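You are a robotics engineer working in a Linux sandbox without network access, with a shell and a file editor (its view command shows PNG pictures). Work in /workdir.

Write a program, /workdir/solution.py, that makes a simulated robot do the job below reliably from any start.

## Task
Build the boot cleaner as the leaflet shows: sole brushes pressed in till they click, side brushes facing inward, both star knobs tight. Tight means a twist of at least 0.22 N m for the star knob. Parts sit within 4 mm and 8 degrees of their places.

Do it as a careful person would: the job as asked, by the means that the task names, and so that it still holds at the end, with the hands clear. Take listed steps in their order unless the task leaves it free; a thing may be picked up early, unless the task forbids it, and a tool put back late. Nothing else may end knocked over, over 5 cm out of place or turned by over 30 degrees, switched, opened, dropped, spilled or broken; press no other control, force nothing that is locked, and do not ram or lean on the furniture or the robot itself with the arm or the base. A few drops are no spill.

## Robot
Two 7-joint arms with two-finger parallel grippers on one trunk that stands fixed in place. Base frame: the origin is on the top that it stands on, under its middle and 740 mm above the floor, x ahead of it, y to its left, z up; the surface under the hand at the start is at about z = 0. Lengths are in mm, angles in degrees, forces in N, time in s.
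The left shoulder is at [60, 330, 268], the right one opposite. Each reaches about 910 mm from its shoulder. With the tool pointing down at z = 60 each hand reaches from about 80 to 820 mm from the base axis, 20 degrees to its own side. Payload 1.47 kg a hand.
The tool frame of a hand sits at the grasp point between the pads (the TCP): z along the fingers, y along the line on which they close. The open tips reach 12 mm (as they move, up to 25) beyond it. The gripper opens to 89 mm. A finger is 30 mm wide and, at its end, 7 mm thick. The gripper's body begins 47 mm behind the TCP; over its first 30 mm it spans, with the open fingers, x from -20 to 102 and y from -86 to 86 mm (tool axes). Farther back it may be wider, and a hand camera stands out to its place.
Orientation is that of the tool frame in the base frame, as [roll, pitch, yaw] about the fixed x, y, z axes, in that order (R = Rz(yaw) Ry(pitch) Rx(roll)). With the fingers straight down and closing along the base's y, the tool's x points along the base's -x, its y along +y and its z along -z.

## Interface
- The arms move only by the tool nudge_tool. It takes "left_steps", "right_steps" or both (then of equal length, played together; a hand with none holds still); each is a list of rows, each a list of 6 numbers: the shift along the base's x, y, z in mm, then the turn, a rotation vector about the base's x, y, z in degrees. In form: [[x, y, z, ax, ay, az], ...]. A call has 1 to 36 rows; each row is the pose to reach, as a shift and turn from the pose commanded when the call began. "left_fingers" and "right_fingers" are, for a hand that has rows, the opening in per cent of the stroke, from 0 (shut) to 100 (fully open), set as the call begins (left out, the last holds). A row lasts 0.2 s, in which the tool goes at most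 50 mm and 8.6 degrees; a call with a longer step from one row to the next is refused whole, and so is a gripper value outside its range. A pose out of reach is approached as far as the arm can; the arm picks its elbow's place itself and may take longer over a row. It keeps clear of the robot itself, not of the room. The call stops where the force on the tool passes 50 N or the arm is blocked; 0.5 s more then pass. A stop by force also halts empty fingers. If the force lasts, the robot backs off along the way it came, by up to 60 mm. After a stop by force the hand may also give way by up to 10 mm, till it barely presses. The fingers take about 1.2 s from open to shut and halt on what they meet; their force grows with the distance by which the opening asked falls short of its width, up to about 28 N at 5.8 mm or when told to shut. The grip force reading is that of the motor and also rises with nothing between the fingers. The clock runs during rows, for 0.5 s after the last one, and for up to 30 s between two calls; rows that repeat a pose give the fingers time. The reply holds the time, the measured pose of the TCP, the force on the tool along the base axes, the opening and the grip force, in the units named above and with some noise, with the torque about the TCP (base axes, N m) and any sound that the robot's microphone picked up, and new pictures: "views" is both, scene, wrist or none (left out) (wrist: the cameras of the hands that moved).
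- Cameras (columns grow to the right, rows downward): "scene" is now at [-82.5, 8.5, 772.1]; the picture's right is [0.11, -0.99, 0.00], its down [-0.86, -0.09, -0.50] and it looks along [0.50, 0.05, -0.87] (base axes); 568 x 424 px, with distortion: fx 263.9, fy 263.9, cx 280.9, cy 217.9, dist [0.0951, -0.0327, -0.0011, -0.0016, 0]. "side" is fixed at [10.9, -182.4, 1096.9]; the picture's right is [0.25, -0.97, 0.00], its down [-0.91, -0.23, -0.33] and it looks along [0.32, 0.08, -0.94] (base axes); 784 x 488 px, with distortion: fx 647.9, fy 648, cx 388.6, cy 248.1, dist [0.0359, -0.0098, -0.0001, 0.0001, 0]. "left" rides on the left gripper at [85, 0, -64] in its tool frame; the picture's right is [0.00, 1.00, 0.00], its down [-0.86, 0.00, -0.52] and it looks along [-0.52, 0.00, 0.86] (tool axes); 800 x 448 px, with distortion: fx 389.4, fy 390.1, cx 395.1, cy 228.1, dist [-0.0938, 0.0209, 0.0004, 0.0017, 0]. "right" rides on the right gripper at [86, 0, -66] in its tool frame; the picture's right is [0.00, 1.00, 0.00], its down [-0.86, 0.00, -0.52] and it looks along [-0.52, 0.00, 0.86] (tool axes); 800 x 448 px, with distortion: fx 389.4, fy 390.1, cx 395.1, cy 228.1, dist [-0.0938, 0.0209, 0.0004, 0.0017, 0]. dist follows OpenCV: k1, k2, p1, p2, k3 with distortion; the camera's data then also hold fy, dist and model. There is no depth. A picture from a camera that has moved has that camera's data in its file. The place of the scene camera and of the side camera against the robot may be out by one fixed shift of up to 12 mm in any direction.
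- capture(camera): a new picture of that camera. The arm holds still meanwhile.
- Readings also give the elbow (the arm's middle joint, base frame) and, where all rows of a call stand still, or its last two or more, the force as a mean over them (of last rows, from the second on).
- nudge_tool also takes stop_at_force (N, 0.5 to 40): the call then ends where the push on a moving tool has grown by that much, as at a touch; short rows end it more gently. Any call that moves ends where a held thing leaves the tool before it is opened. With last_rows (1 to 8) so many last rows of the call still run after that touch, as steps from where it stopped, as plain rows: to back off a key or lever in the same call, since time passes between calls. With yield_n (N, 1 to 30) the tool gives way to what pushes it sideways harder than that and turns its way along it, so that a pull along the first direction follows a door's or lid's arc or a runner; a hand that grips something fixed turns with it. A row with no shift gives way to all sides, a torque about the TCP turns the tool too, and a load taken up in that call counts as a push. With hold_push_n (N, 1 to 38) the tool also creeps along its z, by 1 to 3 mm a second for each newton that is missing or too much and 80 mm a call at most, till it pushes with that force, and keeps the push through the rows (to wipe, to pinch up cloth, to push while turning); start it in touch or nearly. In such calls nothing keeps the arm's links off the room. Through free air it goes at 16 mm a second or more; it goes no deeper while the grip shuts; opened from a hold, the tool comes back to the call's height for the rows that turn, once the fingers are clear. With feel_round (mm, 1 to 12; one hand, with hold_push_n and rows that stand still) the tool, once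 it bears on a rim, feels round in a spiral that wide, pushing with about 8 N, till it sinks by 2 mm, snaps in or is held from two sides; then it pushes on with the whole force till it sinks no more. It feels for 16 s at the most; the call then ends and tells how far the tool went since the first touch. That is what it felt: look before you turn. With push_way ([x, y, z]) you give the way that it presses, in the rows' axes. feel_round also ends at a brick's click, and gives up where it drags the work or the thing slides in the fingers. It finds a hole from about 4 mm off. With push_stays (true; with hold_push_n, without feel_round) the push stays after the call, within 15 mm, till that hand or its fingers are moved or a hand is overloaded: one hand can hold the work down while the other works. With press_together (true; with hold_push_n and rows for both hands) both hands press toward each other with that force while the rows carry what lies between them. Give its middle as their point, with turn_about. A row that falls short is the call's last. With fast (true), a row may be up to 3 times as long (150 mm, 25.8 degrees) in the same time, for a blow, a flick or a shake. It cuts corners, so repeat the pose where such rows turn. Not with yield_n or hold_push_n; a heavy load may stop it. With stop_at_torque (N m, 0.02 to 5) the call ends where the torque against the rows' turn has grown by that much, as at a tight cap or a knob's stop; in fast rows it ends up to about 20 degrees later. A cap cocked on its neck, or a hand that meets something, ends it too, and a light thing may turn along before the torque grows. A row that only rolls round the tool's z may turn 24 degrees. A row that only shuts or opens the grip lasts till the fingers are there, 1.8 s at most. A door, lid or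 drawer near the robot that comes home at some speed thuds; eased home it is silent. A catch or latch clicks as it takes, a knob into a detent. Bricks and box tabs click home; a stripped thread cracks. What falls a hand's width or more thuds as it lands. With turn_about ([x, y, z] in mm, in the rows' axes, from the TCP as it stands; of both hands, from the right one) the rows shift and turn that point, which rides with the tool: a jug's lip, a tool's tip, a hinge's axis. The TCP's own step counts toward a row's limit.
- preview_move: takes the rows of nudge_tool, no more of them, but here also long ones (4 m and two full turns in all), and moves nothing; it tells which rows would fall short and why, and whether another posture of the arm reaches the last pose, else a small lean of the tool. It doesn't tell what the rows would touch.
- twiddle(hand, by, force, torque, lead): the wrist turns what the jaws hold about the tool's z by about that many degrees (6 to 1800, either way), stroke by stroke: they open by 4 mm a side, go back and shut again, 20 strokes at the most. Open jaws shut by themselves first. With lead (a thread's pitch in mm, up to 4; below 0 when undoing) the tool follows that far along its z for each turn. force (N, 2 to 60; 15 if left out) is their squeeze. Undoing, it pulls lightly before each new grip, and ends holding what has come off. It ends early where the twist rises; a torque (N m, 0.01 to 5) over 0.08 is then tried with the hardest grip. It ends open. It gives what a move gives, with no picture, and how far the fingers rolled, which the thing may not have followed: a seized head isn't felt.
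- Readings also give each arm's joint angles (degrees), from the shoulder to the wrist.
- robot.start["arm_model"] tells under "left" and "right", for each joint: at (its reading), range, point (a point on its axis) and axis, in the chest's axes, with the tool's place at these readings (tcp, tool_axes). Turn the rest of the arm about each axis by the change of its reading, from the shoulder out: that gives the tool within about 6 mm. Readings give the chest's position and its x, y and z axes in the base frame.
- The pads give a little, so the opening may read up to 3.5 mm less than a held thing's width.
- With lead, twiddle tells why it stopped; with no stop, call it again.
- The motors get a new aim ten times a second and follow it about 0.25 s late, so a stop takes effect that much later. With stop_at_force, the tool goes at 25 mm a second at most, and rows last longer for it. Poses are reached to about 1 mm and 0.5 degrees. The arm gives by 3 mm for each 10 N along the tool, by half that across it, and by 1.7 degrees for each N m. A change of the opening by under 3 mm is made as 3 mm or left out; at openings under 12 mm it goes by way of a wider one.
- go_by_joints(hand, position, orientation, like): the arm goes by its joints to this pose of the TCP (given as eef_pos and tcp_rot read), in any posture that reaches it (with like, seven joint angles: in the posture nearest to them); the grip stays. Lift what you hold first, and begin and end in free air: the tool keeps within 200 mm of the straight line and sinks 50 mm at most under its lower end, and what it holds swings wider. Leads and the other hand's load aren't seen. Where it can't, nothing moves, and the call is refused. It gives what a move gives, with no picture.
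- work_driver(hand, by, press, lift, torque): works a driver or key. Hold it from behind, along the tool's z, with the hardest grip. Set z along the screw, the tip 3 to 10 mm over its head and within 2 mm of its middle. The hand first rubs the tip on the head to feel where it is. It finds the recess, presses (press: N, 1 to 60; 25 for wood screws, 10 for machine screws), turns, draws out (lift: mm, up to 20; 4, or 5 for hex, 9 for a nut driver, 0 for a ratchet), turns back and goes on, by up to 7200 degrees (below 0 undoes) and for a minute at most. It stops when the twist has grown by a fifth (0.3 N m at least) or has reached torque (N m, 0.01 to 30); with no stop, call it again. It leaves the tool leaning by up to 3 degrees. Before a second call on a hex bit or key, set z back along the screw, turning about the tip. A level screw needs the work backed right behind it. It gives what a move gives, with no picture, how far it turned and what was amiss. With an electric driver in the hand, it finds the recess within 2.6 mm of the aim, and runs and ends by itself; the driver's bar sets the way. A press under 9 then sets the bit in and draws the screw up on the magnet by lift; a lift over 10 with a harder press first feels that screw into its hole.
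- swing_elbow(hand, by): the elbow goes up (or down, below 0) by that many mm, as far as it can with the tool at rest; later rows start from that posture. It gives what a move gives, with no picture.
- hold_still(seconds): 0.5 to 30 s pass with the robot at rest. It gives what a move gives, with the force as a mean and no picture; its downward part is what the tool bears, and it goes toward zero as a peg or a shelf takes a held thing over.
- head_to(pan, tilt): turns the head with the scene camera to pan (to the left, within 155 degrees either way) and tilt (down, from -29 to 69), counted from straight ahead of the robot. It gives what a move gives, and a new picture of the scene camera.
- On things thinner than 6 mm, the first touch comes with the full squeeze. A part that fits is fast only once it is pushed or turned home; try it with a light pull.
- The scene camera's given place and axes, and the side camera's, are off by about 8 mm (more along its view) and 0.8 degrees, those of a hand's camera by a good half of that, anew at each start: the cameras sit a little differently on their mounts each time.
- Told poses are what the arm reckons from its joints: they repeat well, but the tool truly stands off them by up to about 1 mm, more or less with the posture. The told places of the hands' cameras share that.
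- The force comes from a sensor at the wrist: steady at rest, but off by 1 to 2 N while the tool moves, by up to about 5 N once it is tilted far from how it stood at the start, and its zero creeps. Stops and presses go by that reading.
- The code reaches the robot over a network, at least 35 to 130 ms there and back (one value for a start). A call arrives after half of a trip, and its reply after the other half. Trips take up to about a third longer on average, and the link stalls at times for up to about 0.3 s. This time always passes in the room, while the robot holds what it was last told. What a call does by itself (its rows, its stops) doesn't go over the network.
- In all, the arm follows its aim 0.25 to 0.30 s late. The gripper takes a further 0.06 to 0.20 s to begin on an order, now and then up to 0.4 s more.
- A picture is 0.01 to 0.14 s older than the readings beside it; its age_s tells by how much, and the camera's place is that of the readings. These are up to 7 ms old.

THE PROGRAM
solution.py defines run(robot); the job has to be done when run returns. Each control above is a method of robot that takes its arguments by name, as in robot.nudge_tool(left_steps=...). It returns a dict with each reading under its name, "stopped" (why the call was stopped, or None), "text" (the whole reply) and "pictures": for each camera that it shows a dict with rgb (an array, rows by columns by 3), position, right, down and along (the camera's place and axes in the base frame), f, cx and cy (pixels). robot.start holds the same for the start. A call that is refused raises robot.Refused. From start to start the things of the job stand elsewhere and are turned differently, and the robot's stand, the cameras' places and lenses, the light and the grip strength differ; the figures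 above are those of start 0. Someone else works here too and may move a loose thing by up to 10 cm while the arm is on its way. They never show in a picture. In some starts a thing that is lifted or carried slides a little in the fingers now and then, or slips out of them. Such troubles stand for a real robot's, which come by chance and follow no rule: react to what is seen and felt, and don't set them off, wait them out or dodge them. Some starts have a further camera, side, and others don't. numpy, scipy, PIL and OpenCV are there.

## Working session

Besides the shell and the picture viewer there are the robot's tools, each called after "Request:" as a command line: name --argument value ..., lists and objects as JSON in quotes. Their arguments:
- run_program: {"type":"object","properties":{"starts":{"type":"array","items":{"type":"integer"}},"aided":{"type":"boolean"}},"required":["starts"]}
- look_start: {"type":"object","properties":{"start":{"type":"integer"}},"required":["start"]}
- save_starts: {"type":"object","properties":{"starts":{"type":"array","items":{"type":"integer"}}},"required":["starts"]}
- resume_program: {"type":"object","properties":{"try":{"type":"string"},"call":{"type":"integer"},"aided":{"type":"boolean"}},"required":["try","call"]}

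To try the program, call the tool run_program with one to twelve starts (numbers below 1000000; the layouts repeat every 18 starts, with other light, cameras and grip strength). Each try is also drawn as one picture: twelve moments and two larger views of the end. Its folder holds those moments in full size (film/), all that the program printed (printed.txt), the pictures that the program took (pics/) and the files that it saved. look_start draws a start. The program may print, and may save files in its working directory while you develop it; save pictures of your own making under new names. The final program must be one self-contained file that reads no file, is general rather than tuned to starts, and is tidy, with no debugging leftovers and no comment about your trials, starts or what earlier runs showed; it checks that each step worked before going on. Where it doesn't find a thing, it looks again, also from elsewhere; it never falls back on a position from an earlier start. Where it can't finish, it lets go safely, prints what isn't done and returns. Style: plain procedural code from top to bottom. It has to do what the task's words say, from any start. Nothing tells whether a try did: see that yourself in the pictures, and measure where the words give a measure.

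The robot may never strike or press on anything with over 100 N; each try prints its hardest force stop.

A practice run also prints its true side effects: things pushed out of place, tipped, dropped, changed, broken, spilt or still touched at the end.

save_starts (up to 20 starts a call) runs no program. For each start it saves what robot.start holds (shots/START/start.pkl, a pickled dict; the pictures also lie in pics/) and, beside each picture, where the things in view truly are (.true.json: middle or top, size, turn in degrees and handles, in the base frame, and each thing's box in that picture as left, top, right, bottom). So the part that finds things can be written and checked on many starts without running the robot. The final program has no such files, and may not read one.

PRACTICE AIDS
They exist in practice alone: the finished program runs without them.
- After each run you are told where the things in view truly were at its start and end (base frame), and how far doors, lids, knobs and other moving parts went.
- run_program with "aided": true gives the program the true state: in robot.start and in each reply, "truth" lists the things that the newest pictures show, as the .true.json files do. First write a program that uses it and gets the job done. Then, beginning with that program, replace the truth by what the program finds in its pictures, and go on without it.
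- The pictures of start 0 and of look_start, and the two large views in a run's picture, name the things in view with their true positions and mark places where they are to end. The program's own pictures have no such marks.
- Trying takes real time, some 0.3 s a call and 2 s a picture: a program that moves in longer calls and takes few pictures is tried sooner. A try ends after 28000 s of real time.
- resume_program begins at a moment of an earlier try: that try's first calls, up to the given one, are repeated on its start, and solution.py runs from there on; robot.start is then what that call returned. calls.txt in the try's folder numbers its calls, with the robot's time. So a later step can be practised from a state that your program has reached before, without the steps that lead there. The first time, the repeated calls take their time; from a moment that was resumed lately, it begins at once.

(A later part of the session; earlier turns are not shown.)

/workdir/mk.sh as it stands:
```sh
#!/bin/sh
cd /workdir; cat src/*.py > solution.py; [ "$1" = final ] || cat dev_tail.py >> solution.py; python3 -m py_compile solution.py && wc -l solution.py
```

```bash
cd /workdir; cat src/e_plan.py src/f_see.py
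```

```text
# ---------------------------------------------------------------- planning

# The parts in the leaflet's order. width: between the pads; tips: height of the finger tips over the
# part's underside; offset: of the grip along the part; release: the opening to let go with; entry and
# bottom: heights of the underside where the part first meets its seat and where it comes to rest.
PARTS = {
    "sole brush": SimpleNamespace(width=42, tips=8.5, offset=32, release=48, entry=20, bottom=13.3,
                                  seats=[pose(0, y) for y in (0, -56, 56)]),
    "mud bar": SimpleNamespace(width=6, tips=22, offset=25, release=14, entry=40, bottom=PLATE_TOP,
                               seats=[pose(-87.5, 0, 0, 90)]),
    "side brush": SimpleNamespace(width=30, tips=72, offset=0, release=50, entry=ROD_TOP, bottom=PLATE_TOP,
                                  seats=[pose(0, -ROD), pose(0, ROD, 0, 180)]),
    "rain cover": SimpleNamespace(width=38, tips=2.5, offset=0, release=56, entry=97, bottom=85,
                                  seats=[pose(0, -ROD), pose(0, ROD)]),
    "star knob": SimpleNamespace(width=35.5, tips=7, offset=0, release=52, entry=ROD_TOP, bottom=107,
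                                 seats=[pose(0, -ROD), pose(0, ROD)]),
}
HOVER = 110.0  # how far back from its grip the hand looks at a part
BACK = pose(z=-HOVER)


def seated(w, kind=None):
    """The parts that are built in, at their places in the base frame."""
    return [thing(its_kind, w.foot.frame @ place) for its_kind, place in w.built if kind in (None, its_kind)]


def free_seats(w, kind):
    taken = [place for its_kind, place in w.built if its_kind == kind]
    return [seat for seat in PARTS[kind].seats if all(apart(seat, at_height(place, 0))[0] > 20 for place in taken)]


def surroundings(w, but=None):
    """All that stands about on the table, apart from the foot and what is built onto it."""
    return [other for other in w.loose if other is not but] + list(w.fixed.values())


def obstacles(w, but=None):
    return surroundings(w, but) + ([w.foot] + seated(w) if w.foot else [])


def hand_points(width, held=None):
    """Points that fill the hand and the part that it holds, in the tool's frame."""
    points = filling(HAND + finger_solids(width))
    return points if held is None else np.vstack([points, carry(held.grip, filling(held.solids))])


def space_for(w, tool, points, others):
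    """The room that the hand's points have among the others and the robot's trunk; none below the table."""
    placed = carry(tool, points)
    return room(placed, others + w.trunk) if placed[:, 2].min() > 0.5 else -1.0


def shoulder(w, hand):
    return np.array(w.robot.start["arm_model"][hand]["point"][0][:2])


def bearing_of(w, hand, frame):
    """The direction and the distance from a shoulder to a frame, seen from above."""
    out = frame[:2, 3] - shoulder(w, hand)
    return np.degrees(np.arctan2(out[1], out[0])), np.linalg.norm(out)


def strain(w, hand, tool):
    """How far a pose is from where the arm works best."""
    bearing, distance = bearing_of(w, hand, tool)
    return abs(distance - 380) / 20 + abs(wrap(yaw_of(tool) - bearing)) / 30 + tilt_of(tool @ FLIP) / 5


def waypoint(w, hand, tool, height):
    """The pose above this one, and clear of the arm's own shoulder, from which the arm can swing."""
    out = tool[:2, 3] - shoulder(w, hand)
    out *= max(200 / np.linalg.norm(out) - 1, 0)
    return pose(*out, max(height - tool[2, 3], 0)) @ tool


def reaches(w, hand, tools, swivel):
    """Whether the arm gets to all these poses, and up and away from the last, with this roll of the forearm."""
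    if min(bearing_of(w, other_hand(hand), tool)[1] for tool in tools) < 220:
        return False
    postures = (posture(w, hand, tool, swivel) for tool in tools + [waypoint(w, hand, tools[-1], 260)])
    return all(angles is not None and abs(angles[6]) < 165 for angles in postures)


def turns_of(kind):
    """The turns about its upright axis after which a part is as before."""
    return {"star knob": range(0, 360, 60), "side brush": (0,)}.get(kind, (0, 180))


def choose_seat(w, hand, part, grip, swivel):
    """The place on the foot that suits this hand and grip best, or None. The middle sole brush comes first."""
    kind = part.kind
    choice, points = [], hand_points(PARTS[kind].release)
    for seat, turn in itertools.product(free_seats(w, kind)[:3 if w.built else 1], turns_of(kind)):
        place = seat @ pose(z=PARTS[kind].bottom, yaw=turn)
        tool = w.foot.frame @ place @ inv(grip)
        space = space_for(w, tool, points, surroundings(w, part))
        if space > 5:
            choice.append((strain(w, hand, tool) - min(space, 25), place, tool))
    return next((place for _, place, tool in sorted(choice, key=first) if reaches(w, hand, [tool], swivel)), None)


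def open_spots(w, but):
    """Places on the table between the things that are known to stand on it, with the free room round each."""
    others = obstacles(w, but)
    ys = [other.frame[1, 3] for other in others]
    points = np.vstack([carry(other.frame, filling(other.solids)) for other in others])[:, :2]
    return [(pose(x, y), np.linalg.norm(points - (x, y), axis=1).min())
            for x, y in itertools.product(range(170, 600, 20), np.arange(min(ys), max(ys), 20))]


def choose_spot(w):
    """The frame in which to put the held part down: upright if the hand allows, and handy to take anew."""
    part, hand = w.held, w.hand
    others, outline = obstacles(w, part), filling([box(-75, 75, -45, 45, 0, 10)])
    points, grasp = hand_points(part.width + 16), inv(part.grip)
    tips = (0, 12, 54, 90, 102) if part.kind == "star knob" else (0,)
    for pitch in (sense * tip for tip in tips for sense in (1, -1)):
        stance = pose(pitch=pitch) @ pose(yaw=-np.degrees(np.arctan2(grasp[0, 1], -grasp[1, 1])))
        stance = raised(stance, -min(carry(stance, filling(part.solids))[:, 2].min(), 0))
        if carry(stance @ grasp, points)[:, 2].min() < 0.5:
            continue
        choice = []
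        for (spot, free), turn in itertools.product(open_spots(w, part), range(-90, 91, 30)):
            bearing, distance = bearing_of(w, hand, spot)
            frame = spot @ pose(yaw=bearing + turn)
            if 270 < distance < 560 and free > 40:
                space = room(carry(frame, outline), others)
                choice.append((apart(spot, part.frame)[0] / 20 + abs(turn) / 20 - space, frame @ stance))
        for _, frame in sorted(choice, key=first)[:60]:
            if space_for(w, frame @ grasp, points, others) > 8 and reaches(w, hand, [frame @ grasp], w.swivel):
                return frame
    raise Trouble(f"there is no room to put the {part.kind} down")


def grasp_on(kind, side=0, turn=0, offset=None, lean=0, rise=0):
    """A way to hold a part: the tool's pose in the part's frame, and the width between the pads.

    The side tells from where the hand comes, as a turn about the part's length from its top. The
    turn tells at which end the camera is, and the lean tips the hand about the line of its pads.
    """
    data = PARTS[kind]
    tips, middle, width = data.tips, 0.0, data.width
    if side:
        ends = [carry(pose(roll=-side), corners(solid)) for solid in SHAPES[kind]]
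        heights = np.vstack(ends)[:, 2]
        tips = max(heights.max() - 20, heights.min() + 1)
        across = np.vstack([solid for solid in ends if solid[:, 2].max() > tips])[:, 1]
        middle, width = (across.min() + across.max()) / 2, np.ptp(across)
    tips += rise + 12 * abs(np.sin(np.radians(lean)))
    frame = pose(roll=side) @ pose(0, middle, tips, turn) @ pose(data.offset if offset is None else offset)
    return SimpleNamespace(tool=frame @ FLIP @ pose(pitch=lean) @ pose(z=-tip_length(width)), width=width, side=side)


def grasps_of(part):
    """The ways to take a part as it lies, as (awkwardness, grasp). Only those with none serve to build with."""
    kind, tilt = part.kind, tilt_of(part.frame)
    if kind == "star knob" and tilt > 20:
        uphill = np.degrees(np.arctan2(part.frame[2, 1], part.frame[2, 0]))
        for turn, lean, depth in itertools.product(range(0, 360, 180 if tilt < 160 else 30), range(-150, 151, 10), (9, 3)):
            tool = pose(z=18, yaw=uphill + turn) @ FLIP @ pose(pitch=lean) @ pose(z=depth - tip_length(35.5))
            if tilt_of(part.frame @ tool @ FLIP) < 62:
                yield 100 + abs(lean) - depth, SimpleNamespace(tool=tool, width=35.5, side=0)
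        return
    turns = range(0, 360, 30) if kind == "star knob" else (0, 180)
    for side in (0, 90, -90, 180):
        offsets = (25,) if side else {PARTS[kind].offset} | ({0} if kind == "star knob" else {-50, -25, 0, 25, 50})
        for turn, offset, lean, rise in itertools.product(turns, sorted(offsets), (0, -14, 14, -26, 26), (0, 4)):
            grasp = grasp_on(kind, side, turn, offset, lean, rise)
            upright = (side, offset, lean, rise) == (0, PARTS[kind].offset, 0, 0) and tilt < 3
            if tilt_of(part.frame @ pose(roll=side)) < (40 if side else 60):
                yield 0 if upright else 100 + abs(side) + abs(lean) / 3 + abs(offset) / 10 + 3 * rise, grasp


def choose_grasp(w, parts):
    """The best way to take one of these parts that hasn't failed yet."""
    best, best_cost = None, np.inf
    ways = [(awkward, part, number, grasp) for part in parts for number, (awkward, grasp) in enumerate(grasps_of(part))]
    for awkward, part, number, grasp in sorted(ways, key=first):
        tool, others = part.frame @ grasp.tool, obstacles(w, part)
        for extra in (24, 10) if awkward - 56 < best_cost else ():
            width = min(grasp.width + extra, FULL_OPENING)
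            points = hand_points(width)
            space = min(space_for(w, tool @ pose(z=-back), points, others) for back in (0, HOVER / 2, HOVER))
            for hand, swivel in itertools.product(HANDS, (0, 168, -168)):
                cost = awkward - extra / 2 - 2 * min(space, 22) + strain(w, hand, tool) + 5 * (hand != w.hand)
                cost += 20 * bool(swivel)
                if space < 2 or cost >= best_cost or (hand, number, swivel) in part.failed:
                    continue
                if not reaches(w, hand, [tool, tool @ BACK], swivel):
                    continue
                direct = not awkward and choose_seat(w, hand, part, inv(grasp.tool), swivel) is not None
                cost += 0 if direct or awkward else 100
                if cost < best_cost:
                    best_cost = cost
                    best = SimpleNamespace(part=part, hand=hand, swivel=swivel, grasp=grasp, width=width,
                                           direct=direct, name=(hand, number, swivel))
    if best is None:
        raise Trouble(f"no hand can take the {parts[0].kind}")
    return best


def choose_meeting(w, grasp):
    """The frame in which to hold a part out, so that both hands slant down toward it from their own sides."""
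    part, giver, taker = w.held, w.hand, other_hand(w.hand)
    tools = {giver: inv(part.grip), taker: grasp.tool}
    up, left = -tools["left"][:3, 2] - tools["right"][:3, 2], tools["right"][:3, 2] - tools["left"][:3, 2]
    stance = np.eye(4)
    stance[:3, :3] = Rotation.align_vectors([[0, 0, 1], [0, 1, 0]], [up, left])[0].as_matrix()
    points = np.vstack([carry(tool, hand_points(70)) for tool in tools.values()] + [filling(part.solids)])
    tops, choice = skyline(obstacles(w, part)), []
    for x, y, turn in itertools.product(range(300, 500, 40), range(-120, 121, 40), (-40, -20, 0, 20, 40)):
        frame = raised(clear_of(tops, pose(x, y, 0, turn) @ stance, points), 10)
        choice.append((frame[2, 3] + abs(y) / 5 + abs(turn) / 2, frame))
    for _, frame in sorted(choice, key=first):
        if all(reaches(w, hand, [frame @ tool, frame @ tool @ BACK], 0) for hand, tool in tools.items()):
            return frame
    raise Trouble(f"there is no place where the hands can pass the {part.kind} on")


# ---------------------------------------------------------------- getting about

def travel(w, hand, goal, swivel=0.0, width=None):
    """Rises, swings over by the joints and comes down to the goal. Tells whether it got there."""
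    held = w.held if hand == w.hand else None
    points, others = hand_points(max(opening(w, hand), width or 0), held), obstacles(w, held) + w.trunk
    hang = points[:, 2].max()
    for floor in (140, 220, 300):
        start, end = (waypoint(w, hand, tool, floor + hang) for tool in (w.aim[hand], goal))
        angles = posture(w, hand, end, swivel)
        if angles is None:
            continue
        if width is not None or apart(start, w.aim[hand])[0] > 3:
            move(w, hand, start, width=width)
        path = (forward(w, hand, between)[0] for between in np.linspace(joints(w, hand), angles, 16))
        if min(room(carry(tool, points), others) for tool in path) < (15 if floor < 300 else 0):
            continue
        if swing(w, hand, end, angles) and in_reach(w, hand, goal):
            return apart(end, goal)[0] < 1 or move(w, hand, goal, step=30)
    return False


def haul(w, goal):
    """Carries the held part to the goal, no higher than the things on the way ask for. Tells whether it got there."""
    hand, start = w.hand, w.aim[w.hand]
    ends = [posture(w, hand, tool, w.swivel) for tool in (start, goal)]
    if all(angles is not None for angles in ends):
        coarse = [forward(w, hand, angles)[0] for angles in np.linspace(*ends, 9)]
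        count = int(max(sum(map(apart, coarse, coarse[1:])) / [22, 7.5])) + 2
        direct = [forward(w, hand, angles)[0] for angles in np.linspace(*ends, count)]
        aside = np.cross(goal[:3, 3] - start[:3, 3], [0, 0, 1])
        aside /= max(np.linalg.norm(aside), 200)
        tops, points, paths = skyline(obstacles(w, w.held)), hand_points(w.held.width, w.held), []
        for bulge in (0, 50, -50, 100, -100, 150, -150):
            bows = bulge * np.sin(np.linspace(0, np.pi, count))
            path = [clear_of(tops, pose(*aside * bow) @ tool, points) for tool, bow in zip(direct, bows)]
            heights = np.array([tool[2, 3] for tool in path] + [goal[2, 3]])
            heights = np.maximum(heights[:-1], np.maximum(heights[1:], np.roll(heights[:-1], 1) * (bows != 0)))
            path = [at_height(tool, z) for tool, z in zip(path, heights)]
            if min(room(carry(tool @ w.held.grip, filling(w.held.solids)), w.trunk) for tool in path) > 5:
                paths.append((heights.mean() + abs(bulge) / 10, path))
        for _, path in sorted(paths, key=first):
            if in_reach(w, hand, *path, goal):
                return move(w, hand, *path, step=36) and move(w, hand, goal, step=15)
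    return travel(w, hand, goal, w.swivel)


def park(w, hand):
    """Brings a hand to its own side, out of the other's way. Tells whether it is there."""
    side = HANDS[hand]
    goal = pose(260, 700 * side, 380, 60 * side) @ FLIP
    return apart(w.aim[hand], goal)[0] < 20 or travel(w, hand, goal)


def use(w, hand):
    """Makes this the hand that works, and parks the other one."""
    w.hand = hand
    if not park(w, other_hand(hand)):
        raise Trouble(f"the {other_hand(hand)} hand can't get out of the way")


# ---------------------------------------------------------------- looking

FLAT = (10, 10, 0, 0, 0, 10)  # the slack of a thing that stands on something known
FREE = (10, 10, 10, 10, 10, 10)
SURVEYS = (  # x, y, yaw and pitch of the left hand; the right hand mirrors them
    ((380, 470, -90, 28), (500, 380, 0, 28), (330, 260, 90, 28), (250, 130, 0, 20), (480, 60, -90, 28)),
    ((260, 560, 60, 24), (520, 480, -60, 28), (560, 200, 70, 30), (280, 340, -20, 14), (330, 40, -70, 24)),
)


def look(w):
    w.reply = {**w.reply, **w.robot.capture(camera=w.hand)}
    return make_view(w, w.hand, w.reply["pictures"][w.hand])


def look_from(w, hand, goals):
    """A picture from each of these poses that the hand gets to, with its fingers shut."""
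    use(w, hand)
    return [look(w) for goal in goals if travel(w, hand, goal, width=0 if opening(w, hand) > 1 else None)]


def look_round(w, places):
    """Pictures of the table from above, by both hands."""
    views = []
    for hand in (w.hand, other_hand(w.hand)):
        side = HANDS[hand]
        views += look_from(w, hand, [pose(x, y * side, 390, yaw * side) @ FLIP @ pose(pitch=pitch)
                                     for x, y, yaw, pitch in places])
    return views


def look_about(w, frame):
    """Pictures of a place on the table from several sides."""
    views, place = [], at_height(level(frame), 0)
    for hand in sorted(HANDS, key=lambda name: strain(w, name, pose(*place[:2, 3]) @ FLIP) + 5 * (name != w.hand)):
        bearing, distance = bearing_of(w, hand, place)
        middle = pose(*place[:2, 3], 220, bearing) @ pose(max(260 - distance, 0))
        views += look_from(w, hand, [middle @ pose(yaw=turn) @ pose(out) @ FLIP @ pose(pitch=pitch)
                                     for turn, out, pitch in ((-80, 40, 5), (0, -60, 25), (0, 40, 5), (80, 40, 5))])
        if len(views) > 2:
            break
    return views


def best_fit(w, views, starts, solids, slack, reaches=(6, 4, 3, 2), others=()):
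    return max((fit(w, views, start, solids, slack, reaches, others) for start in starts), key=itemgetter(1))


def settle(w, views, kind, frame, others=()):
    """Fits a part that lies as the frame tells, from about where it is."""
    nudges = {"star knob": [pose(yaw=turn) for turn in (-20, 0, 20)],
              "sole brush": [pose(x, yaw=turn) for x in (-4, 0, 4) for turn in (-2, 2)]}.get(kind, [pose()])
    return best_fit(w, views, [frame @ nudge for nudge in nudges], SHAPES[kind], FLAT, (8, 5, 3, 2), others)


def calibrate(w, hand, views):
    """Looks at the foot from several sides, and fits its place together with the camera's seat on the hand."""
    views += look_from(w, hand, [pose(*w.foot.frame[:2, 3], height, yaw * HANDS[hand]) @ FLIP @ pose(pitch=10)
                                 for height, yaw in ((290, -130), (190, -130), (190, -40), (190, 50), (290, 80))])
    own = [view for view in views if view.hand == hand]
    frame, _ = fit(w, own, w.foot.frame, [PLATE], FLAT, (30, 15, 8, 5), name="green", calibrate=True)
    frame, _ = best_fit(w, own, [frame, frame @ pose(-13, yaw=180)], FOOT, FLAT, (4, 3))
    w.foot.frame, share = fit(w, own, frame, FOOT, FLAT, (4, 3, 2, 2), calibrate=True)
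    if share < 0.55:
        raise Trouble(f"the {hand} hand's pictures of the foot don't agree")
    w.calibrated.add(hand)
    for view in own:
        blank_robot(w, view)


def list_parts(w, views):
    """Finds the parts as they are laid out. Tells whether none is missing."""
    for view in views if "leaflet" in w.fixed else ():
        blank_out(w, view, w.fixed["leaflet"].frame, SHAPES["leaflet"], 3)
    w.loose = []
    for kind, data in PARTS.items():
        in_rest = kind == "mud bar"
        for likeness, frame in find(w, views, "rest" if in_rest else kind, len(data.seats)):
            if likeness > 0.45:
                w.loose.append(thing(kind, settle(w, views, kind, raised(frame, 6 * in_rest))[0]))
                if in_rest:
                    w.fixed["rest"] = thing("rest", at_height(w.loose[-1].frame, 0))
    return len(w.loose) == sum(len(data.seats) for data in PARTS.values())


def survey(w):
    """Finds the foot, the leaflet and the loose parts; looks again from elsewhere while any is missing."""
    views = []
    for places in SURVEYS:
        views += look_round(w, places)
        likeness, frame = find(w, views, "leaflet")[0]
        if likeness > 0.45:
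            w.fixed["leaflet"] = thing("leaflet", frame)
        if w.foot is None:
            likeness, frame = find(w, views, "foot")[0]
            if likeness < 0.6:
                continue
            w.foot = thing("foot", frame)
            for hand in (w.hand, other_hand(w.hand)):
                calibrate(w, hand, views)
        if list_parts(w, views):
            return
    if w.foot is None:
        raise Trouble("the foot isn't to be seen")


def around(frame, by):
    x, y = frame[:2, 3]
    return x - by, x + by, y - by, y + by


def is_known(w, kind, frame, but=None):
    """Whether another part of the kind is known to be at this frame."""
    return any(other is not but and other.kind == kind and np.linalg.norm((other.frame - frame)[:2, 3]) < 20
               for other in w.loose + seated(w))


def identify(w, views, kind, area):
    """The frame of a part that has gone astray in an area, however it lies; or None."""
    others, found = obstacles(w), []
    for lie, floor in itertools.product(LIES[kind], (0, 20)):
        for likeness, frame in find(w, views, kind, 3, area, lie, floor):
            if likeness > 0.3 and not is_known(w, kind, frame):
                frame, _ = settle(w, views, kind, frame, others)
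                frame, share = fit(w, views, frame, SHAPES[kind], FREE, (6, 4, 3, 2, 2), others)
                found.append((share + likeness / 2, frame))
    score, frame = max(found, key=first, default=(0, None))
    return frame if score > 0.7 else None


def search(w, kind, last):
    """Looks for a missing part, first where it last was and then all over the table."""
    frame = None if last is None else identify(w, look_about(w, last), kind, around(last, 170))
    for places in SURVEYS:
        if frame is None:
            rough = identify(w, look_round(w, places), kind, TABLE)
            frame = None if rough is None else identify(w, look_about(w, rough), kind, around(rough, 60))
    if frame is None:
        raise Trouble(f"a {kind} isn't to be found")
    w.loose.append(thing(kind, frame))


def see_part(w, part):
    """Finds a part again in a picture from above it, and notes where it is now. Tells whether it is there."""
    view, kind = look(w), part.kind
    frame, share = settle(w, [view], kind, part.frame, obstacles(w, part))
    if tilt_of(part.frame) < 3:
        found = [frame for likeness, frame in find(w, [view], kind, 3, around(part.frame, 130), 0, part.frame[2, 3])
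                 if likeness > 0.5 and not is_known(w, kind, frame, part)]
        nearest = min(found, key=lambda frame: apart(frame, part.frame)[0], default=None)
        if nearest is not None:
            again = settle(w, [view], kind, nearest, obstacles(w, part))
            frame, share = again if apart(nearest, frame)[0] > 8 or again[1] > share else (frame, share)
    if share < 0.4:
        return False
    part.frame = min((frame @ pose(yaw=turn) for turn in turns_of(kind)), key=lambda frame: apart(frame, part.frame)[1])
    return True


def note_grip(w, part, grasp):
    """Measures how a part sits between the pads, which have squared it up, and notes its edges in the picture."""
    view = look(w)
    frame = at_height(view.tool @ inv(grasp.tool), part.frame[2, 3])
    starts = [pose(*view.tool[:3, 0] * [x, x, 0]) @ frame for x in (0, -3, 3, -6, 6)]
    slack = (3, 3, 0, 0, 0, 10) if part.kind == "star knob" else (3, 1, 0, 0, 0, 0)
    frame, _ = best_fit(w, [view], starts, part.solids, slack)
    part.marks = match_edges(view, eye_of(w, view), frame, part.solids, (), 3, view.colour)[1:3]
    part.grip, part.width = inv(view.tool) @ frame, opening(w, w.hand)


def grip_holds(w, view):
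    """Whether the held part's edges, along and across it, still show where they were when it was taken."""
    pixels, normals = w.held.marks
    offsets = find_edges(view.colour, pixels, normals, 6)[0] if len(pixels) else np.zeros(0)
    across = abs(normals[:, 1]) > 0.7
    return all(np.median(abs(group)) < 2.5 for group in (offsets[across], offsets[~across]) if len(group) > 2)


def see_foot(w, view):
    """Measures the foot's place, past what is held and what is built onto it. Tells whether it was there."""
    if w.held:
        blank_out(w, view, view.tool @ w.held.grip, w.held.solids, 15)
    frame, share = fit(w, [view], w.foot.frame, FOOT, (5, 5, 0.5, 0, 0, 3), (9, 6, 4, 3, 2),
                       seated(w) + surroundings(w, w.held))
    if share > 0.45:
        w.foot.frame = frame
    return share > 0.45


def see_seated(w, part, place):
    """Whether a picture shows the part in its place on the foot."""
    view, frame = look(w), w.foot.frame @ place
    starts = [frame @ pose(yaw=turn) for turn in ((-20, 0, 20) if part.kind == "star knob" else (0,))]
    found, share = best_fit(w, [view], starts, part.solids, (3, 3, 2, 0, 0, 10), (8, 5, 3, 2), obstacles(w, part))
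    return share > 0.4 and apart(found, frame)[0] < 3.5
```

```bash
cd /workdir; cat src/g_steps.py dev_tail.py; cat t9.py
```

```text
# ---------------------------------------------------------------- the steps

SEARCH = [pose()] * 2 + [pose(radius * np.cos(angle), radius * np.sin(angle), 0, 0.6 * np.cos(3 * angle))
                         for radius, count in ((1.1, 6), (2.2, 10)) for angle in np.arange(count) * 2 * np.pi / count]


def set_fingers(w, width):
    move(w, w.hand, w.aim[w.hand], width=width)


def close_on(w, part, grasp, width):
    """Goes in along the fingers, looks whether the part is between them, and grips. Tells whether it is held."""
    hand, tool = w.hand, part.frame @ grasp.tool
    depth = tip_length(width) - carry(inv(tool), filling(part.solids))[:, 2].min()
    near = tool @ pose(z=-min(depth + 12, HOVER))
    if not (in_reach(w, hand, near, tool) and move(w, hand, near, step=20)):
        return False
    if move(w, hand, tool, step=5, stop_at_force=5):
        frame, share = settle(w, [look(w)], part.kind, part.frame)
        if share > 0.35 and apart(frame, part.frame)[0] < 7:
            set_fingers(w, 0)
            if abs(opening(w, hand) - grasp.width) < 3.5:
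                note_grip(w, part, grasp)
                return True
            set_fingers(w, width)
    move(w, hand, tool @ BACK, step=20)
    return False


def take(w, plan):
    """Looks at a part from above and grips it. Tells whether the hand now holds it."""
    part, grasp, expected = plan.part, plan.grasp, plan.part.frame
    use(w, plan.hand)
    if travel(w, w.hand, expected @ grasp.tool @ BACK, plan.swivel, plan.width):
        if not see_part(w, part):
            raise Lost(part, "isn't where it was")
        if part.kind == "mud bar" and "rest" in w.fixed and apart(expected, w.fixed["rest"].frame)[0] < 10:
            w.fixed["rest"].frame = at_height(part.frame, 0)
        if part.kind == "star knob" and tilt_of(expected) < 20:
            grasp.tool = pose(yaw=yaw_of(expected) - yaw_of(part.frame)) @ grasp.tool
        if np.any(apart(expected @ pose(z=10), part.frame @ pose(z=10)) > [12, 35 if part.kind == "star knob" else 8]):
            part.failed.clear()
            return False
        if close_on(w, part, grasp, plan.width):
            w.held, w.swivel = part, plan.swivel
            return True
    part.failed.add(plan.name)
    return False


def let_go(w, width, back):
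    """Opens the fingers and draws them back along their length."""
    w.held = None
    set_fingers(w, min(width, FULL_OPENING))
    move(w, w.hand, w.aim[w.hand] @ pose(z=-back), step=20)


def put_down(w):
    """Sets the held part down on a free spot of the table."""
    part, frame = w.held, choose_spot(w)
    tool = frame @ inv(part.grip)
    if not haul(w, raised(tool, 25)):
        raise Trouble(f"the {part.kind} can't be brought to a free spot")
    move(w, w.hand, raised(tool, -3), step=3, stop_at_force=6)
    part.frame = frame
    part.failed.clear()
    let_go(w, part.width + 16, HOVER)
    if tilt_of(frame) > 3:
        raise Lost(part, "has yet to be turned up")


def hand_over(w, side):
    """Passes the held part to the other hand, which takes it a quarter turn nearer to its top. Tells that side."""
    part, giver = w.held, w.hand
    side -= 90 * np.sign(side)
    grasp = grasp_on(part.kind, side, 180 * (part.grip[0, 0] > 0), max(PARTS[part.kind].offset, 25))
    frame, width = choose_meeting(w, grasp), min(grasp.width + 30, FULL_OPENING)
    if not haul(w, frame @ inv(part.grip)):
        raise Trouble(f"the {part.kind} can't be held out to the other hand")
    taker, before = other_hand(giver), part.width
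    if not travel(w, taker, part.frame @ grasp.tool @ BACK, width=width):
        raise Trouble(f"the {taker} hand doesn't get to the {part.kind}")
    w.hand, w.held = taker, None
    if not close_on(w, part, grasp, width):
        w.hand, w.held = giver, part
        raise Trouble(f"the {taker} hand can't take the {part.kind} over")
    w.hand = giver
    let_go(w, before + 20, HOVER)
    w.held, w.swivel = part, 0
    use(w, taker)
    return side


def underside(w):
    """The height of the held part over the foot's underside."""
    return (inv(w.foot.frame) @ tool_pose(w, w.hand) @ w.held.grip)[2, 3]


def lower_into(w, place):
    """Lowers the held part into its place on the foot, by sight and touch. Tells whether it went in."""
    part, data = w.held, PARTS[w.held.kind]

    def tool_at(height, shift):
        return w.foot.frame @ at_height(place, height) @ shift @ inv(part.grip)

    for number, shift in enumerate(SEARCH):
        if number % 4 < 2:
            view = look(w)
            if not grip_holds(w, view):
                return False
            see_foot(w, view)
        move(w, w.hand, tool_at(min(data.entry + 4, underside(w)), shift), step=6)
        for height, step, force in ((data.entry - 6, 1.5, 4), (data.bottom + 10, 5, 10), (data.bottom - 4, 1.5, 7)):
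            if height < underside(w) and not move(w, w.hand, tool_at(height, shift), step=step, stop_at_force=force):
                break
        if underside(w) < data.bottom + min(4, (data.entry - data.bottom) / 2):
            return True
        move(w, w.hand, raised(w.aim[w.hand], 5), step=5)
    return False


def press_home(w, place):
    """Presses on a sole brush's bristles with the shut fingers. Tells whether it clicked."""
    turn = 180 * (abs(wrap(yaw_of(w.aim[w.hand]) - yaw_of(w.foot.frame @ place))) > 90)
    for along, force in ((0, 26), (0, 38), (35, 38), (-35, 38)):
        if w.clicked:
            break
        touch = w.foot.frame @ place @ pose(along, 0, 38 + tip_length(0), turn) @ FLIP
        move(w, w.hand, raised(touch, 14), step=8, width=0)
        move(w, w.hand, raised(touch, -8), step=3, stop_at_force=4)
        take_reply(w, w.hand, w.robot.nudge_tool(**{w.hand + "_steps": [[0] * 6] * 8}, hold_push_n=force))
        move(w, w.hand, raised(w.aim[w.hand], 30), step=10)
    return w.clicked


def tighten(w):
    """Screws the held knob down its rod till the twist rises. Tells whether it did."""
    start, w.held = tool_pose(w, w.hand), None
    for _ in range(6):
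        take_reply(w, w.hand, w.robot.twiddle(hand=w.hand, by=1800, lead=1.25, torque=0.4))
        if w.reply["stopped"]:
            break
    return "torque" in (w.reply["stopped"] or "") and start[2, 3] - tool_pose(w, w.hand)[2, 3] > 4


def build_in(w):
    """Carries the held part to a free seat and fits it there. If that fails, it stays in the hand."""
    part, data = w.held, PARTS[w.held.kind]
    place = choose_seat(w, w.hand, part, part.grip, w.swivel)
    if place is None or not haul(w, w.foot.frame @ at_height(place, max(data.entry, 45) + 18) @ inv(part.grip)):
        return
    w.clicked = False
    if not lower_into(w, place):
        return
    fast = part.kind != "star knob" or tighten(w)
    let_go(w, data.release, 50)
    if part.kind == "star knob":
        place = at_height(place, 100)
    if part.kind == "sole brush":
        fast = press_home(w, place)
    if not see_seated(w, part, place) and not fast:
        raise Lost(part, "isn't in its seat")
    w.loose = [other for other in w.loose if other is not part]
    w.built.append((part.kind, place))
    if not fast:
        w.faults.append(f"a {part.kind} is in its place but isn't fast")


def fetch(w, kind):
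    """Takes a part of the kind, those that lie on the foot first, and builds it in if the grip allows."""
    parts = [part for part in w.loose if part.kind == kind]
    plan = choose_grasp(w, [part for part in parts if room(carry(part.frame, filling(part.solids)), [w.foot]) < 5] or parts)
    if take(w, plan):
        side = plan.grasp.side
        while side:
            side = hand_over(w, side)
        if plan.direct or (plan.grasp.side and kind == "mud bar"):
            build_in(w)


def note_loss(w, part):
    """Keeps a part that still hangs in the fingers in hand; strikes any other off the known parts."""
    if w.held:
        w.held = None
        set_fingers(w, 0)
        if opening(w, w.hand) > 4:
            w.held, part.width, part.grip = part, opening(w, w.hand), pose(z=10) @ part.grip
            return
    w.loose = [other for other in w.loose if other is not part]
    w.last_seen = part.frame


def build(w, kind):
    """Builds in all parts of a kind, whatever becomes of them on the way."""
    for _ in range(14 * len(PARTS[kind].seats)):
        if not free_seats(w, kind):
            return
        try:
            if w.held:
                put_down(w)
            elif sum(part.kind == kind for part in w.loose) < len(free_seats(w, kind)):
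                search(w, kind, w.last_seen)
            else:
                fetch(w, kind)
        except Lost as lost:
            print(f"The {kind} {lost.args[1]}.")
            note_loss(w, lost.args[0])
    raise Trouble(f"a {kind} won't go into its place")


def run(robot):
    w = SimpleNamespace(robot=robot, reply=robot.start, hand="left", swivel=0, held=None, clicked=False, foot=None,
                        loose=[], built=[], fixed={}, faults=[], last_seen=None, calibrated=set(),
                        mount={hand: np.eye(4) for hand in HANDS})
    w.aim = {hand: tool_pose(w, hand) for hand in HANDS}
    w.trunk = [thing("head's post", pose())] + [thing("arm's base", pose(*shoulder(w, hand))) for hand in HANDS]
    try:
        for hand in HANDS:
            move(w, hand, at_height(w.aim[hand], 400))
        survey(w)
        for kind in PARTS:
            build(w, kind)
    except Trouble as trouble:
        print("Not finished:", trouble)
    print(w.faults)
    w.held = None
    for hand in HANDS:
        park(w, hand)


# ======== development only
import pickle as _pk, time as _tm, traceback as _tb
_S = SimpleNamespace(w=None, log=open('log.txt', 'w'), shots=[], t0=_tm.time())
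def _log(*a):
    _S.log.write('%6.1f ' % (_S.w.reply['clock'] if _S.w else 0) + ' '.join(str(x) for x in a) + '\n'); _S.log.flush()
def _f(v, n=1): return '[' + ' '.join('%.*f' % (n, x) for x in np.ravel(v)) + ']'
def _d(a, b): return _f(difference(np.eye(4), inv(a) @ b), 1)
def _wrap(name, after=None, before=None):
    inner = globals()[name]
    def outer(*a, **k):
        if a and isinstance(a[0], SimpleNamespace) and hasattr(a[0], 'robot'): _S.w = a[0]
        b = before(*a, **k) if before else None
        try: r = inner(*a, **k)
        except Exception as e:
            if not getattr(e, 'logged', 0): _log(name, 'RAISED', type(e).__name__, e.args[-1]); e.logged = 1
            raise
        if after: after(r, b, *a, **k)
        return r
    globals()[name] = outer
def _after_look(v, b, w):
    p = dict(v.picture); p['rgb'] = cv2.imencode('.png', p['rgb'])[1]
    tag = [f.name for f in _tb.extract_stack() if f.name not in ('outer', '_after_look', '<listcomp>')][-1]
    _S.shots.append(dict(hand=v.hand, tag=tag, pic=p, reply={k: x for k, x in w.reply.items() if k not in ('pictures', 'text')},
        mount=dict(w.mount), foot=w.foot and w.foot.frame, built=list(w.built), held=w.held and (w.held.kind, w.held.grip), loose=[(p.kind, p.frame) for p in w.loose], fixed={k: t.frame for k, t in w.fixed.items()}))
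    note = ''
    if w.held and 'truth' in w.reply and w.held.grip is not None and tag != 'note_grip':
        F = v.tool @ w.held.grip; top = max(s.high[2] for s in w.held.solids)
        c = carry(F, [0, 13 * (w.held.kind == 'side brush'), top / 2]); zs = carry(F, np.vstack([corners(s) for s in w.held.solids]))[:, 2]
        ts = [t for t in w.reply['truth'] if t['name'] == w.held.kind]
        if ts:
            t = min(ts, key=lambda t: np.linalg.norm(np.subtract(t['centre'], c)))
            note = 'TRUE-held ' + _f(F[:3, :3].T @ (t['centre'] - c)) + ' z ' + _f(np.subtract(t['foot_top_z'], [zs.min(), zs.max()]))
    if tag not in ('look_from', 'note_grip', 'close_on') or w.built and tag == 'look_from': _log('  look', len(_S.shots) - 1, tag, note)
_wrap('look', _after_look)
def _before_reply(w, hand, reply, aim=None):
    heard = reply['text'][reply['text'].index('heard'):][:60].replace('\n', ' ') if 'heard' in reply['text'] else ''
    r, p, y = reply[hand + '_tcp_rot']; m = pose(*reply[hand + '_eef_pos'], y, p, r)
    e = difference(aim, m) if aim is not None else np.zeros(6)
    if reply['stopped'] or heard or aim is None or np.linalg.norm(e[:3]) > 2.5:
        st = (reply['stopped'] or ''); st = 'F' if 'force on the tool changed' in st else st[st.find(':') + 1:][:50]
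        _log('    reply', hand[0], _f(m[:3, 3]), 'err', _f(e[:3], 0), 'F', _f(reply[hand + '_wrist_force'], 0), 'o', reply[hand + '_opening'], st, heard[:14], 'u %.1f' % (inv(w.foot.frame) @ m @ w.held.grip)[2, 3] if w.held and hand == w.hand else '')
_wrap('take_reply', before=_before_reply)
_wrap('choose_grasp', lambda p, b, w, parts: _log('PLAN', p.part.kind, _f(p.part.frame[:3, 3], 0), 'tilt %.0f' % tilt_of(p.part.frame), p.name, 'w', p.width, 'side', p.grasp.side, 'direct' if p.direct else 'via'))
_wrap('choose_spot', lambda r, b, *a: _log('SPOT', _f(r[:2, 3], 0), '%.0f' % tilt_of(r)))
_wrap('choose_meeting', lambda r, b, *a: _log('MEET', _f(r[:3, 3], 0)))
_wrap('travel', lambda r, b, w, h, g, *a, **k: (r and not (w.held and h == w.hand)) or _log('  travel', r, h, _f(g[:3, 3], 0)))
_wrap('haul', lambda r, b, w, g: r or _log('  haul failed', _f(g[:3, 3], 0)))
_wrap('swing', lambda r, b, *a: r or _log('  swing refused'))
_wrap('in_reach', lambda r, b, w, h, *g: (r and len(g) < 3) or _log('  reach', r, h, _f(g[-1][:3, 3], 0), 'z', _f([x[2, 3] for x in g[::2]], 0)))
_wrap('close_on', lambda r, b, w, p, g, *a: _log(' close_on', r, _d(inv(g.tool), p.grip) if r else '', '%.2f' % _S.share))
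_wrap('fit', lambda r, b, *a, **k: setattr(_S, 'share', r[1]))
_wrap('best_fit', lambda r, b, *a, **k: (setattr(_S, 'share', r[1]), setattr(_S, 'frame', r[0])))
_wrap('see_part', lambda r, b, w, p: _log('  see_part', r, _d(b, p.frame), '%.2f' % _S.share), lambda w, p: p.frame)
def _gh(r, b, w, v):
    px, n = w.held.marks; o = find_edges(v.colour, px, n, 6)[0] if len(px) else np.zeros(0); a = abs(n[:, 1]) > 0.7
    _log('  grip_holds', r, *['%d:%.1f' % (len(g), np.median(abs(g)) if len(g) else 0) for g in (o[a], o[~a])])
_wrap('grip_holds', _gh)
_wrap('see_foot', lambda r, b, w, v: _log('  see_foot', r, _d(b, w.foot.frame), '%.2f' % _S.share), lambda w, v: w.foot.frame)
_wrap('see_seated', lambda r, b, w, p, pl: _log('  see_seated', r, _d(w.foot.frame @ pl, _S.frame), '%.2f' % _S.share))
_wrap('identify', lambda r, b, w, v, k, a: _log('  identify', k, len(v), None if r is None else _f([*r[:3, 3], yaw_of(r), tilt_of(r)], 0)))
_wrap('lower_into', lambda r, b, w, p: _log(' lower_into', r, '%.1f' % underside(w), _f(p[:2, 3], 0)))
_wrap('press_home', lambda r, b, *a: _log(' press_home', r))
_wrap('tighten', lambda r, b, *a: _log(' tighten', r))
_wrap('calibrate', lambda r, b, w, h, v: _log('calib', h, _d(np.eye(4), w.mount[h]), _f([*w.foot.frame[:2, 3], yaw_of(w.foot.frame)]), '%.2f' % _S.share))
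_wrap('list_parts', lambda r, b, w, v: _log('parts', r, *[p.kind[:4] + _f([*p.frame[:2, 3], yaw_of(p.frame)], 0) for p in w.loose]))
_run = run
def run(robot):
    try: _run(robot)
    finally:
        st = {k: v for k, v in robot.start.items() if k not in ('pictures', 'truth', 'text')}
        _pk.dump(dict(start=st, shots=_S.shots, truth=[]), open('data.pkl', 'wb'))
        print('pictures', len(_S.shots), 'real s', round(_tm.time() - _S.t0), 'cpu', round(_tm.process_time()))
from lab import *
import time,sys
st=pickle.load(open('shots/0/start.pkl','rb')); L=pickle.load(open('my/layouts.pkl','rb'))
for i in map(int,sys.argv[1:]):
    w=SimpleNamespace(robot=SimpleNamespace(start=st),built=[],held=None,hand='left',trunk=[thing("head's post",pose())]+[thing("arm's base",pose(60,330*s)) for s in (-1,1)])
    w.loose=[thing(k,T) for k,T in L[i] if k in PARTS]; w.fixed={k:thing(k,T) for k,T in L[i] if k in('rest','leaflet')}; w.foot=[thing(k,T) for k,T in L[i] if k=='foot'][0]
    t=time.time(); out=[]
    for k in PARTS:
        for _ in range(6):
            if not free_seats(w,k): break
            try: p=choose_grasp(w,[q for q in w.loose if q.kind==k])
            except Trouble as e: out.append('FAIL '+k); w.built.append((k,free_seats(w,k)[0])); continue
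            w.hand=p.hand; w.held=p.part; p.part.grip=inv(p.grasp); tool=p.part.frame@p.grasp
            sp=room(carry(tool,hand_points(p.width)),surroundings(w,p.part)+[w.foot]+seated(w)); r=np.linalg.norm(tool[:2,3]-shoulder(w,p.hand))
            s=None if p.awkward else choose_seat(w,p.hand,p.part,p.part.grip)
            if s is None or sp<10 or p.swivel or s[1]: out.append('%s %s r%d sw%d sp%d%s'%(k[:4],p.hand[0],r,p.swivel,sp,' VIA lean%d'%np.degrees(np.arccos(-tool[2,2])) if s is None else ' seatsw'*bool(s[1])))
            if s is None: p.part.frame=choose_spot(w,p.hand,p.part)[0]
            else: w.loose=[q for q in w.loose if q is not p.part]; w.built.append((k,s[0]))
            w.held=None
    print(i,round(time.time()-t),'s',' | '.join(out))
```

```bash
cd /workdir; cat lab.py lab2.py dat.py; ls runs | tail -30; ./mk.sh
```

```text
from dat import *
import types,glob
for f in sorted(glob.glob('src/*.py')): exec(compile(open(f).read(),f,'exec'))
KIND={'boot cleaner foot':'foot','side brush':'side brush','rain cover':'rain cover','mud bar':'mud bar','sole brush':'sole brush','star knob':'star knob','boot cleaner leaflet':'leaflet','slotted rest':'rest'}
def true_frame(t):
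    k=KIND[t['name']]; x,y,_=t['centre']; z=t['foot_top_z'][0]
    if k=='foot': return pose(x,y,0,t['yaw']+90)@pose(6.5)
    if k in('mud bar','rest','star knob'): return pose(x,y,z,t['yaw'])
    if k=='leaflet': return pose(x,y,0,t['yaw']+90)
    T=pose(x,y,z,t['yaw']-90)
    return T@pose(0,-13) if k=='side brush' else T
def world(d):
    w=SimpleNamespace(robot=SimpleNamespace(start=d['start']),reply=None,aim={},mount={h:np.eye(4) for h in HANDS},things=[],foot=None,calibrated=set(),trunk=[thing("head's post",pose())]+[thing("arm's base",pose(60,330*s)) for s in (-1,1)])
    w.truth=[(KIND[t['name']],true_frame(t)) for t in d['truth']]
    w.views=[]
    for s in d['shots']:
        w.reply=s['reply']; v=make_view(w,s['hand'],s['pic']); v.tag=s['tag']; w.views.append(v)
    return w
def vshow(v,gam=0.65): return g(v.picture['rgb'][:,:,::-1],gam).copy()
SETS=['16','20','21','22','25','26']

def overlay(w,v,frame,solids,zoom=2,others=(),crop=True,gam=0.6,im=None):
    eye=eye_of(w,v); le=carry(inv(frame),eye[:3,3]); P,_=edge_points(solids,le); P=P[~hidden(P,le,solids)]
    uv=project(v,eye,carry(frame,P))
    if im is None: im=cv2.resize(vshow(v,gam)*(0.6+0.4*v.free[...,None]),None,fx=zoom,fy=zoom,interpolation=cv2.INTER_CUBIC).clip(0,255).astype(np.uint8)
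    q=((uv+0.5)*zoom-0.5).round().astype(int)
    for a,b in q: cv2.circle(im,(int(a),int(b)),1,(255,0,255),-1)
    if crop:
        lo=np.clip(q.min(0)-25,0,None); hi=np.clip(q.max(0)+25,30,None); im=im[lo[1]:hi[1],lo[0]:hi[0]]
    return im[::-1,::-1].copy()
def err(T,F,sym=360):
    d=inv(T)@F; a=(yaw_of(d)+sym/2)%sym-sym/2
    return np.array([d[0,3],d[1,3],d[2,3],a])
FLAT=[20,20,0,0,0,10]
def calib(w):
    sv=[v for v in w.views if v.tag=='survey']
    s,F=find(w,sv,'foot')[0]
    out={}
    for h in HANDS:
        fv=[v for v in w.views if v.tag in('foot','survey') and v.hand==h]
        F,s1=fit(w,fv,F,[PLATE],FLAT,(30,15,8,5),name='green',calibrate=True)
        c=[fit(w,fv,G,FOOT,FLAT,(4,3)) for G in (F,F@pose(-13,yaw=180))]
        F=max(c,key=lambda c:c[1])[0]
        F,s2=fit(w,fv,F,FOOT,FLAT,(4,3,2,2),calibrate=True)
        w.calibrated.add(h)
        for v in w.views:
            if v.hand==h: blank_robot(w,v)
        out[h]=(F,s,s1,c[0][1],c[1][1],s2)
    return out
def ready(n):
    w=world(load(n)); M=pickle.load(open('my/mounts.pkl','rb')); w.mount=M[n][0]; w.calibrated=set(HANDS); w.feet=M[n][1]
    for v in w.views: blank_robot(w,v)
    return w
SYM={'side brush':360,'foot':360,'leaflet':360,'star knob':0.001}
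def judge(w,kind,found):
    out=[]
    for s,F in found:
        T=min((T for k,T in w.truth if k==kind),key=lambda T:np.linalg.norm(T[:2,3]-F[:2,3])); e=err(T,F,SYM.get(kind,180))
        out.append('%.2f(%.0f,%.0f,%.0f)'%(s,e[0],e[1],e[3]))
    return ' '.join(out)
from lab import *
def replay(n):
    d=load(n)
    w=SimpleNamespace(robot=SimpleNamespace(start=d['start']),reply=None,aim={},mount=d['shots'][-1]['mount'],foot=None,calibrated=set(HANDS),trunk=[thing("head's post",pose())]+[thing("arm's base",pose(60,330*s)) for s in (-1,1)])
    w.shots=d['shots']
    return w
def shot(w,i):
    s=w.shots[i]; w.reply=s['reply']; w.hand=s['hand']
    w.foot=thing('foot',s['foot']) if s['foot'] is not None else None; w.built=s['built']; w.loose=[thing(k,f) for k,f in s['loose']]; w.fixed={k:thing(k,f) for k,f in s['fixed'].items()}
    w.held=None
    if s['held']:
        w.held=thing(s['held'][0],None); w.held.grip=s['held'][1]
    v=make_view(w,s['hand'],s['pic']); v.tag=s['tag']; v.truth=[(KIND[t['name']],true_frame(t)) for t in s['reply'].get('truth',[])]
    return v
import pickle,cv2,numpy as np,glob
from vw import sheet,g
np.set_printoptions(precision=2,suppress=True,linewidth=200)
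def load(name):
    f=name if name.endswith('.pkl') else sorted(glob.glob('runs/*_start%s/data.pkl'%name))[-1]
    d=pickle.load(open(f,'rb'))
    for s in d['shots']: s['pic']['rgb']=cv2.imdecode(s['pic']['rgb'],1)
    return d
def show(s,gam=0.65): return g(s['pic']['rgb'][::-1,::-1,::-1],gam).copy()
002_start0
003_start0
004_start0
005_start0
006_start0
007_start0
008_start0
009_start0
010_start16
010_start20
011_start21
011_start22
011_start25
011_start26
012_start7
013_start6
014_start18
015_start18
015_start19
015_start20
015_start21
016_start19
016_start20
016_start22
016_start23
016_start26
016_start27
016_start28
016_start29
017_start22
1401 solution.py
```

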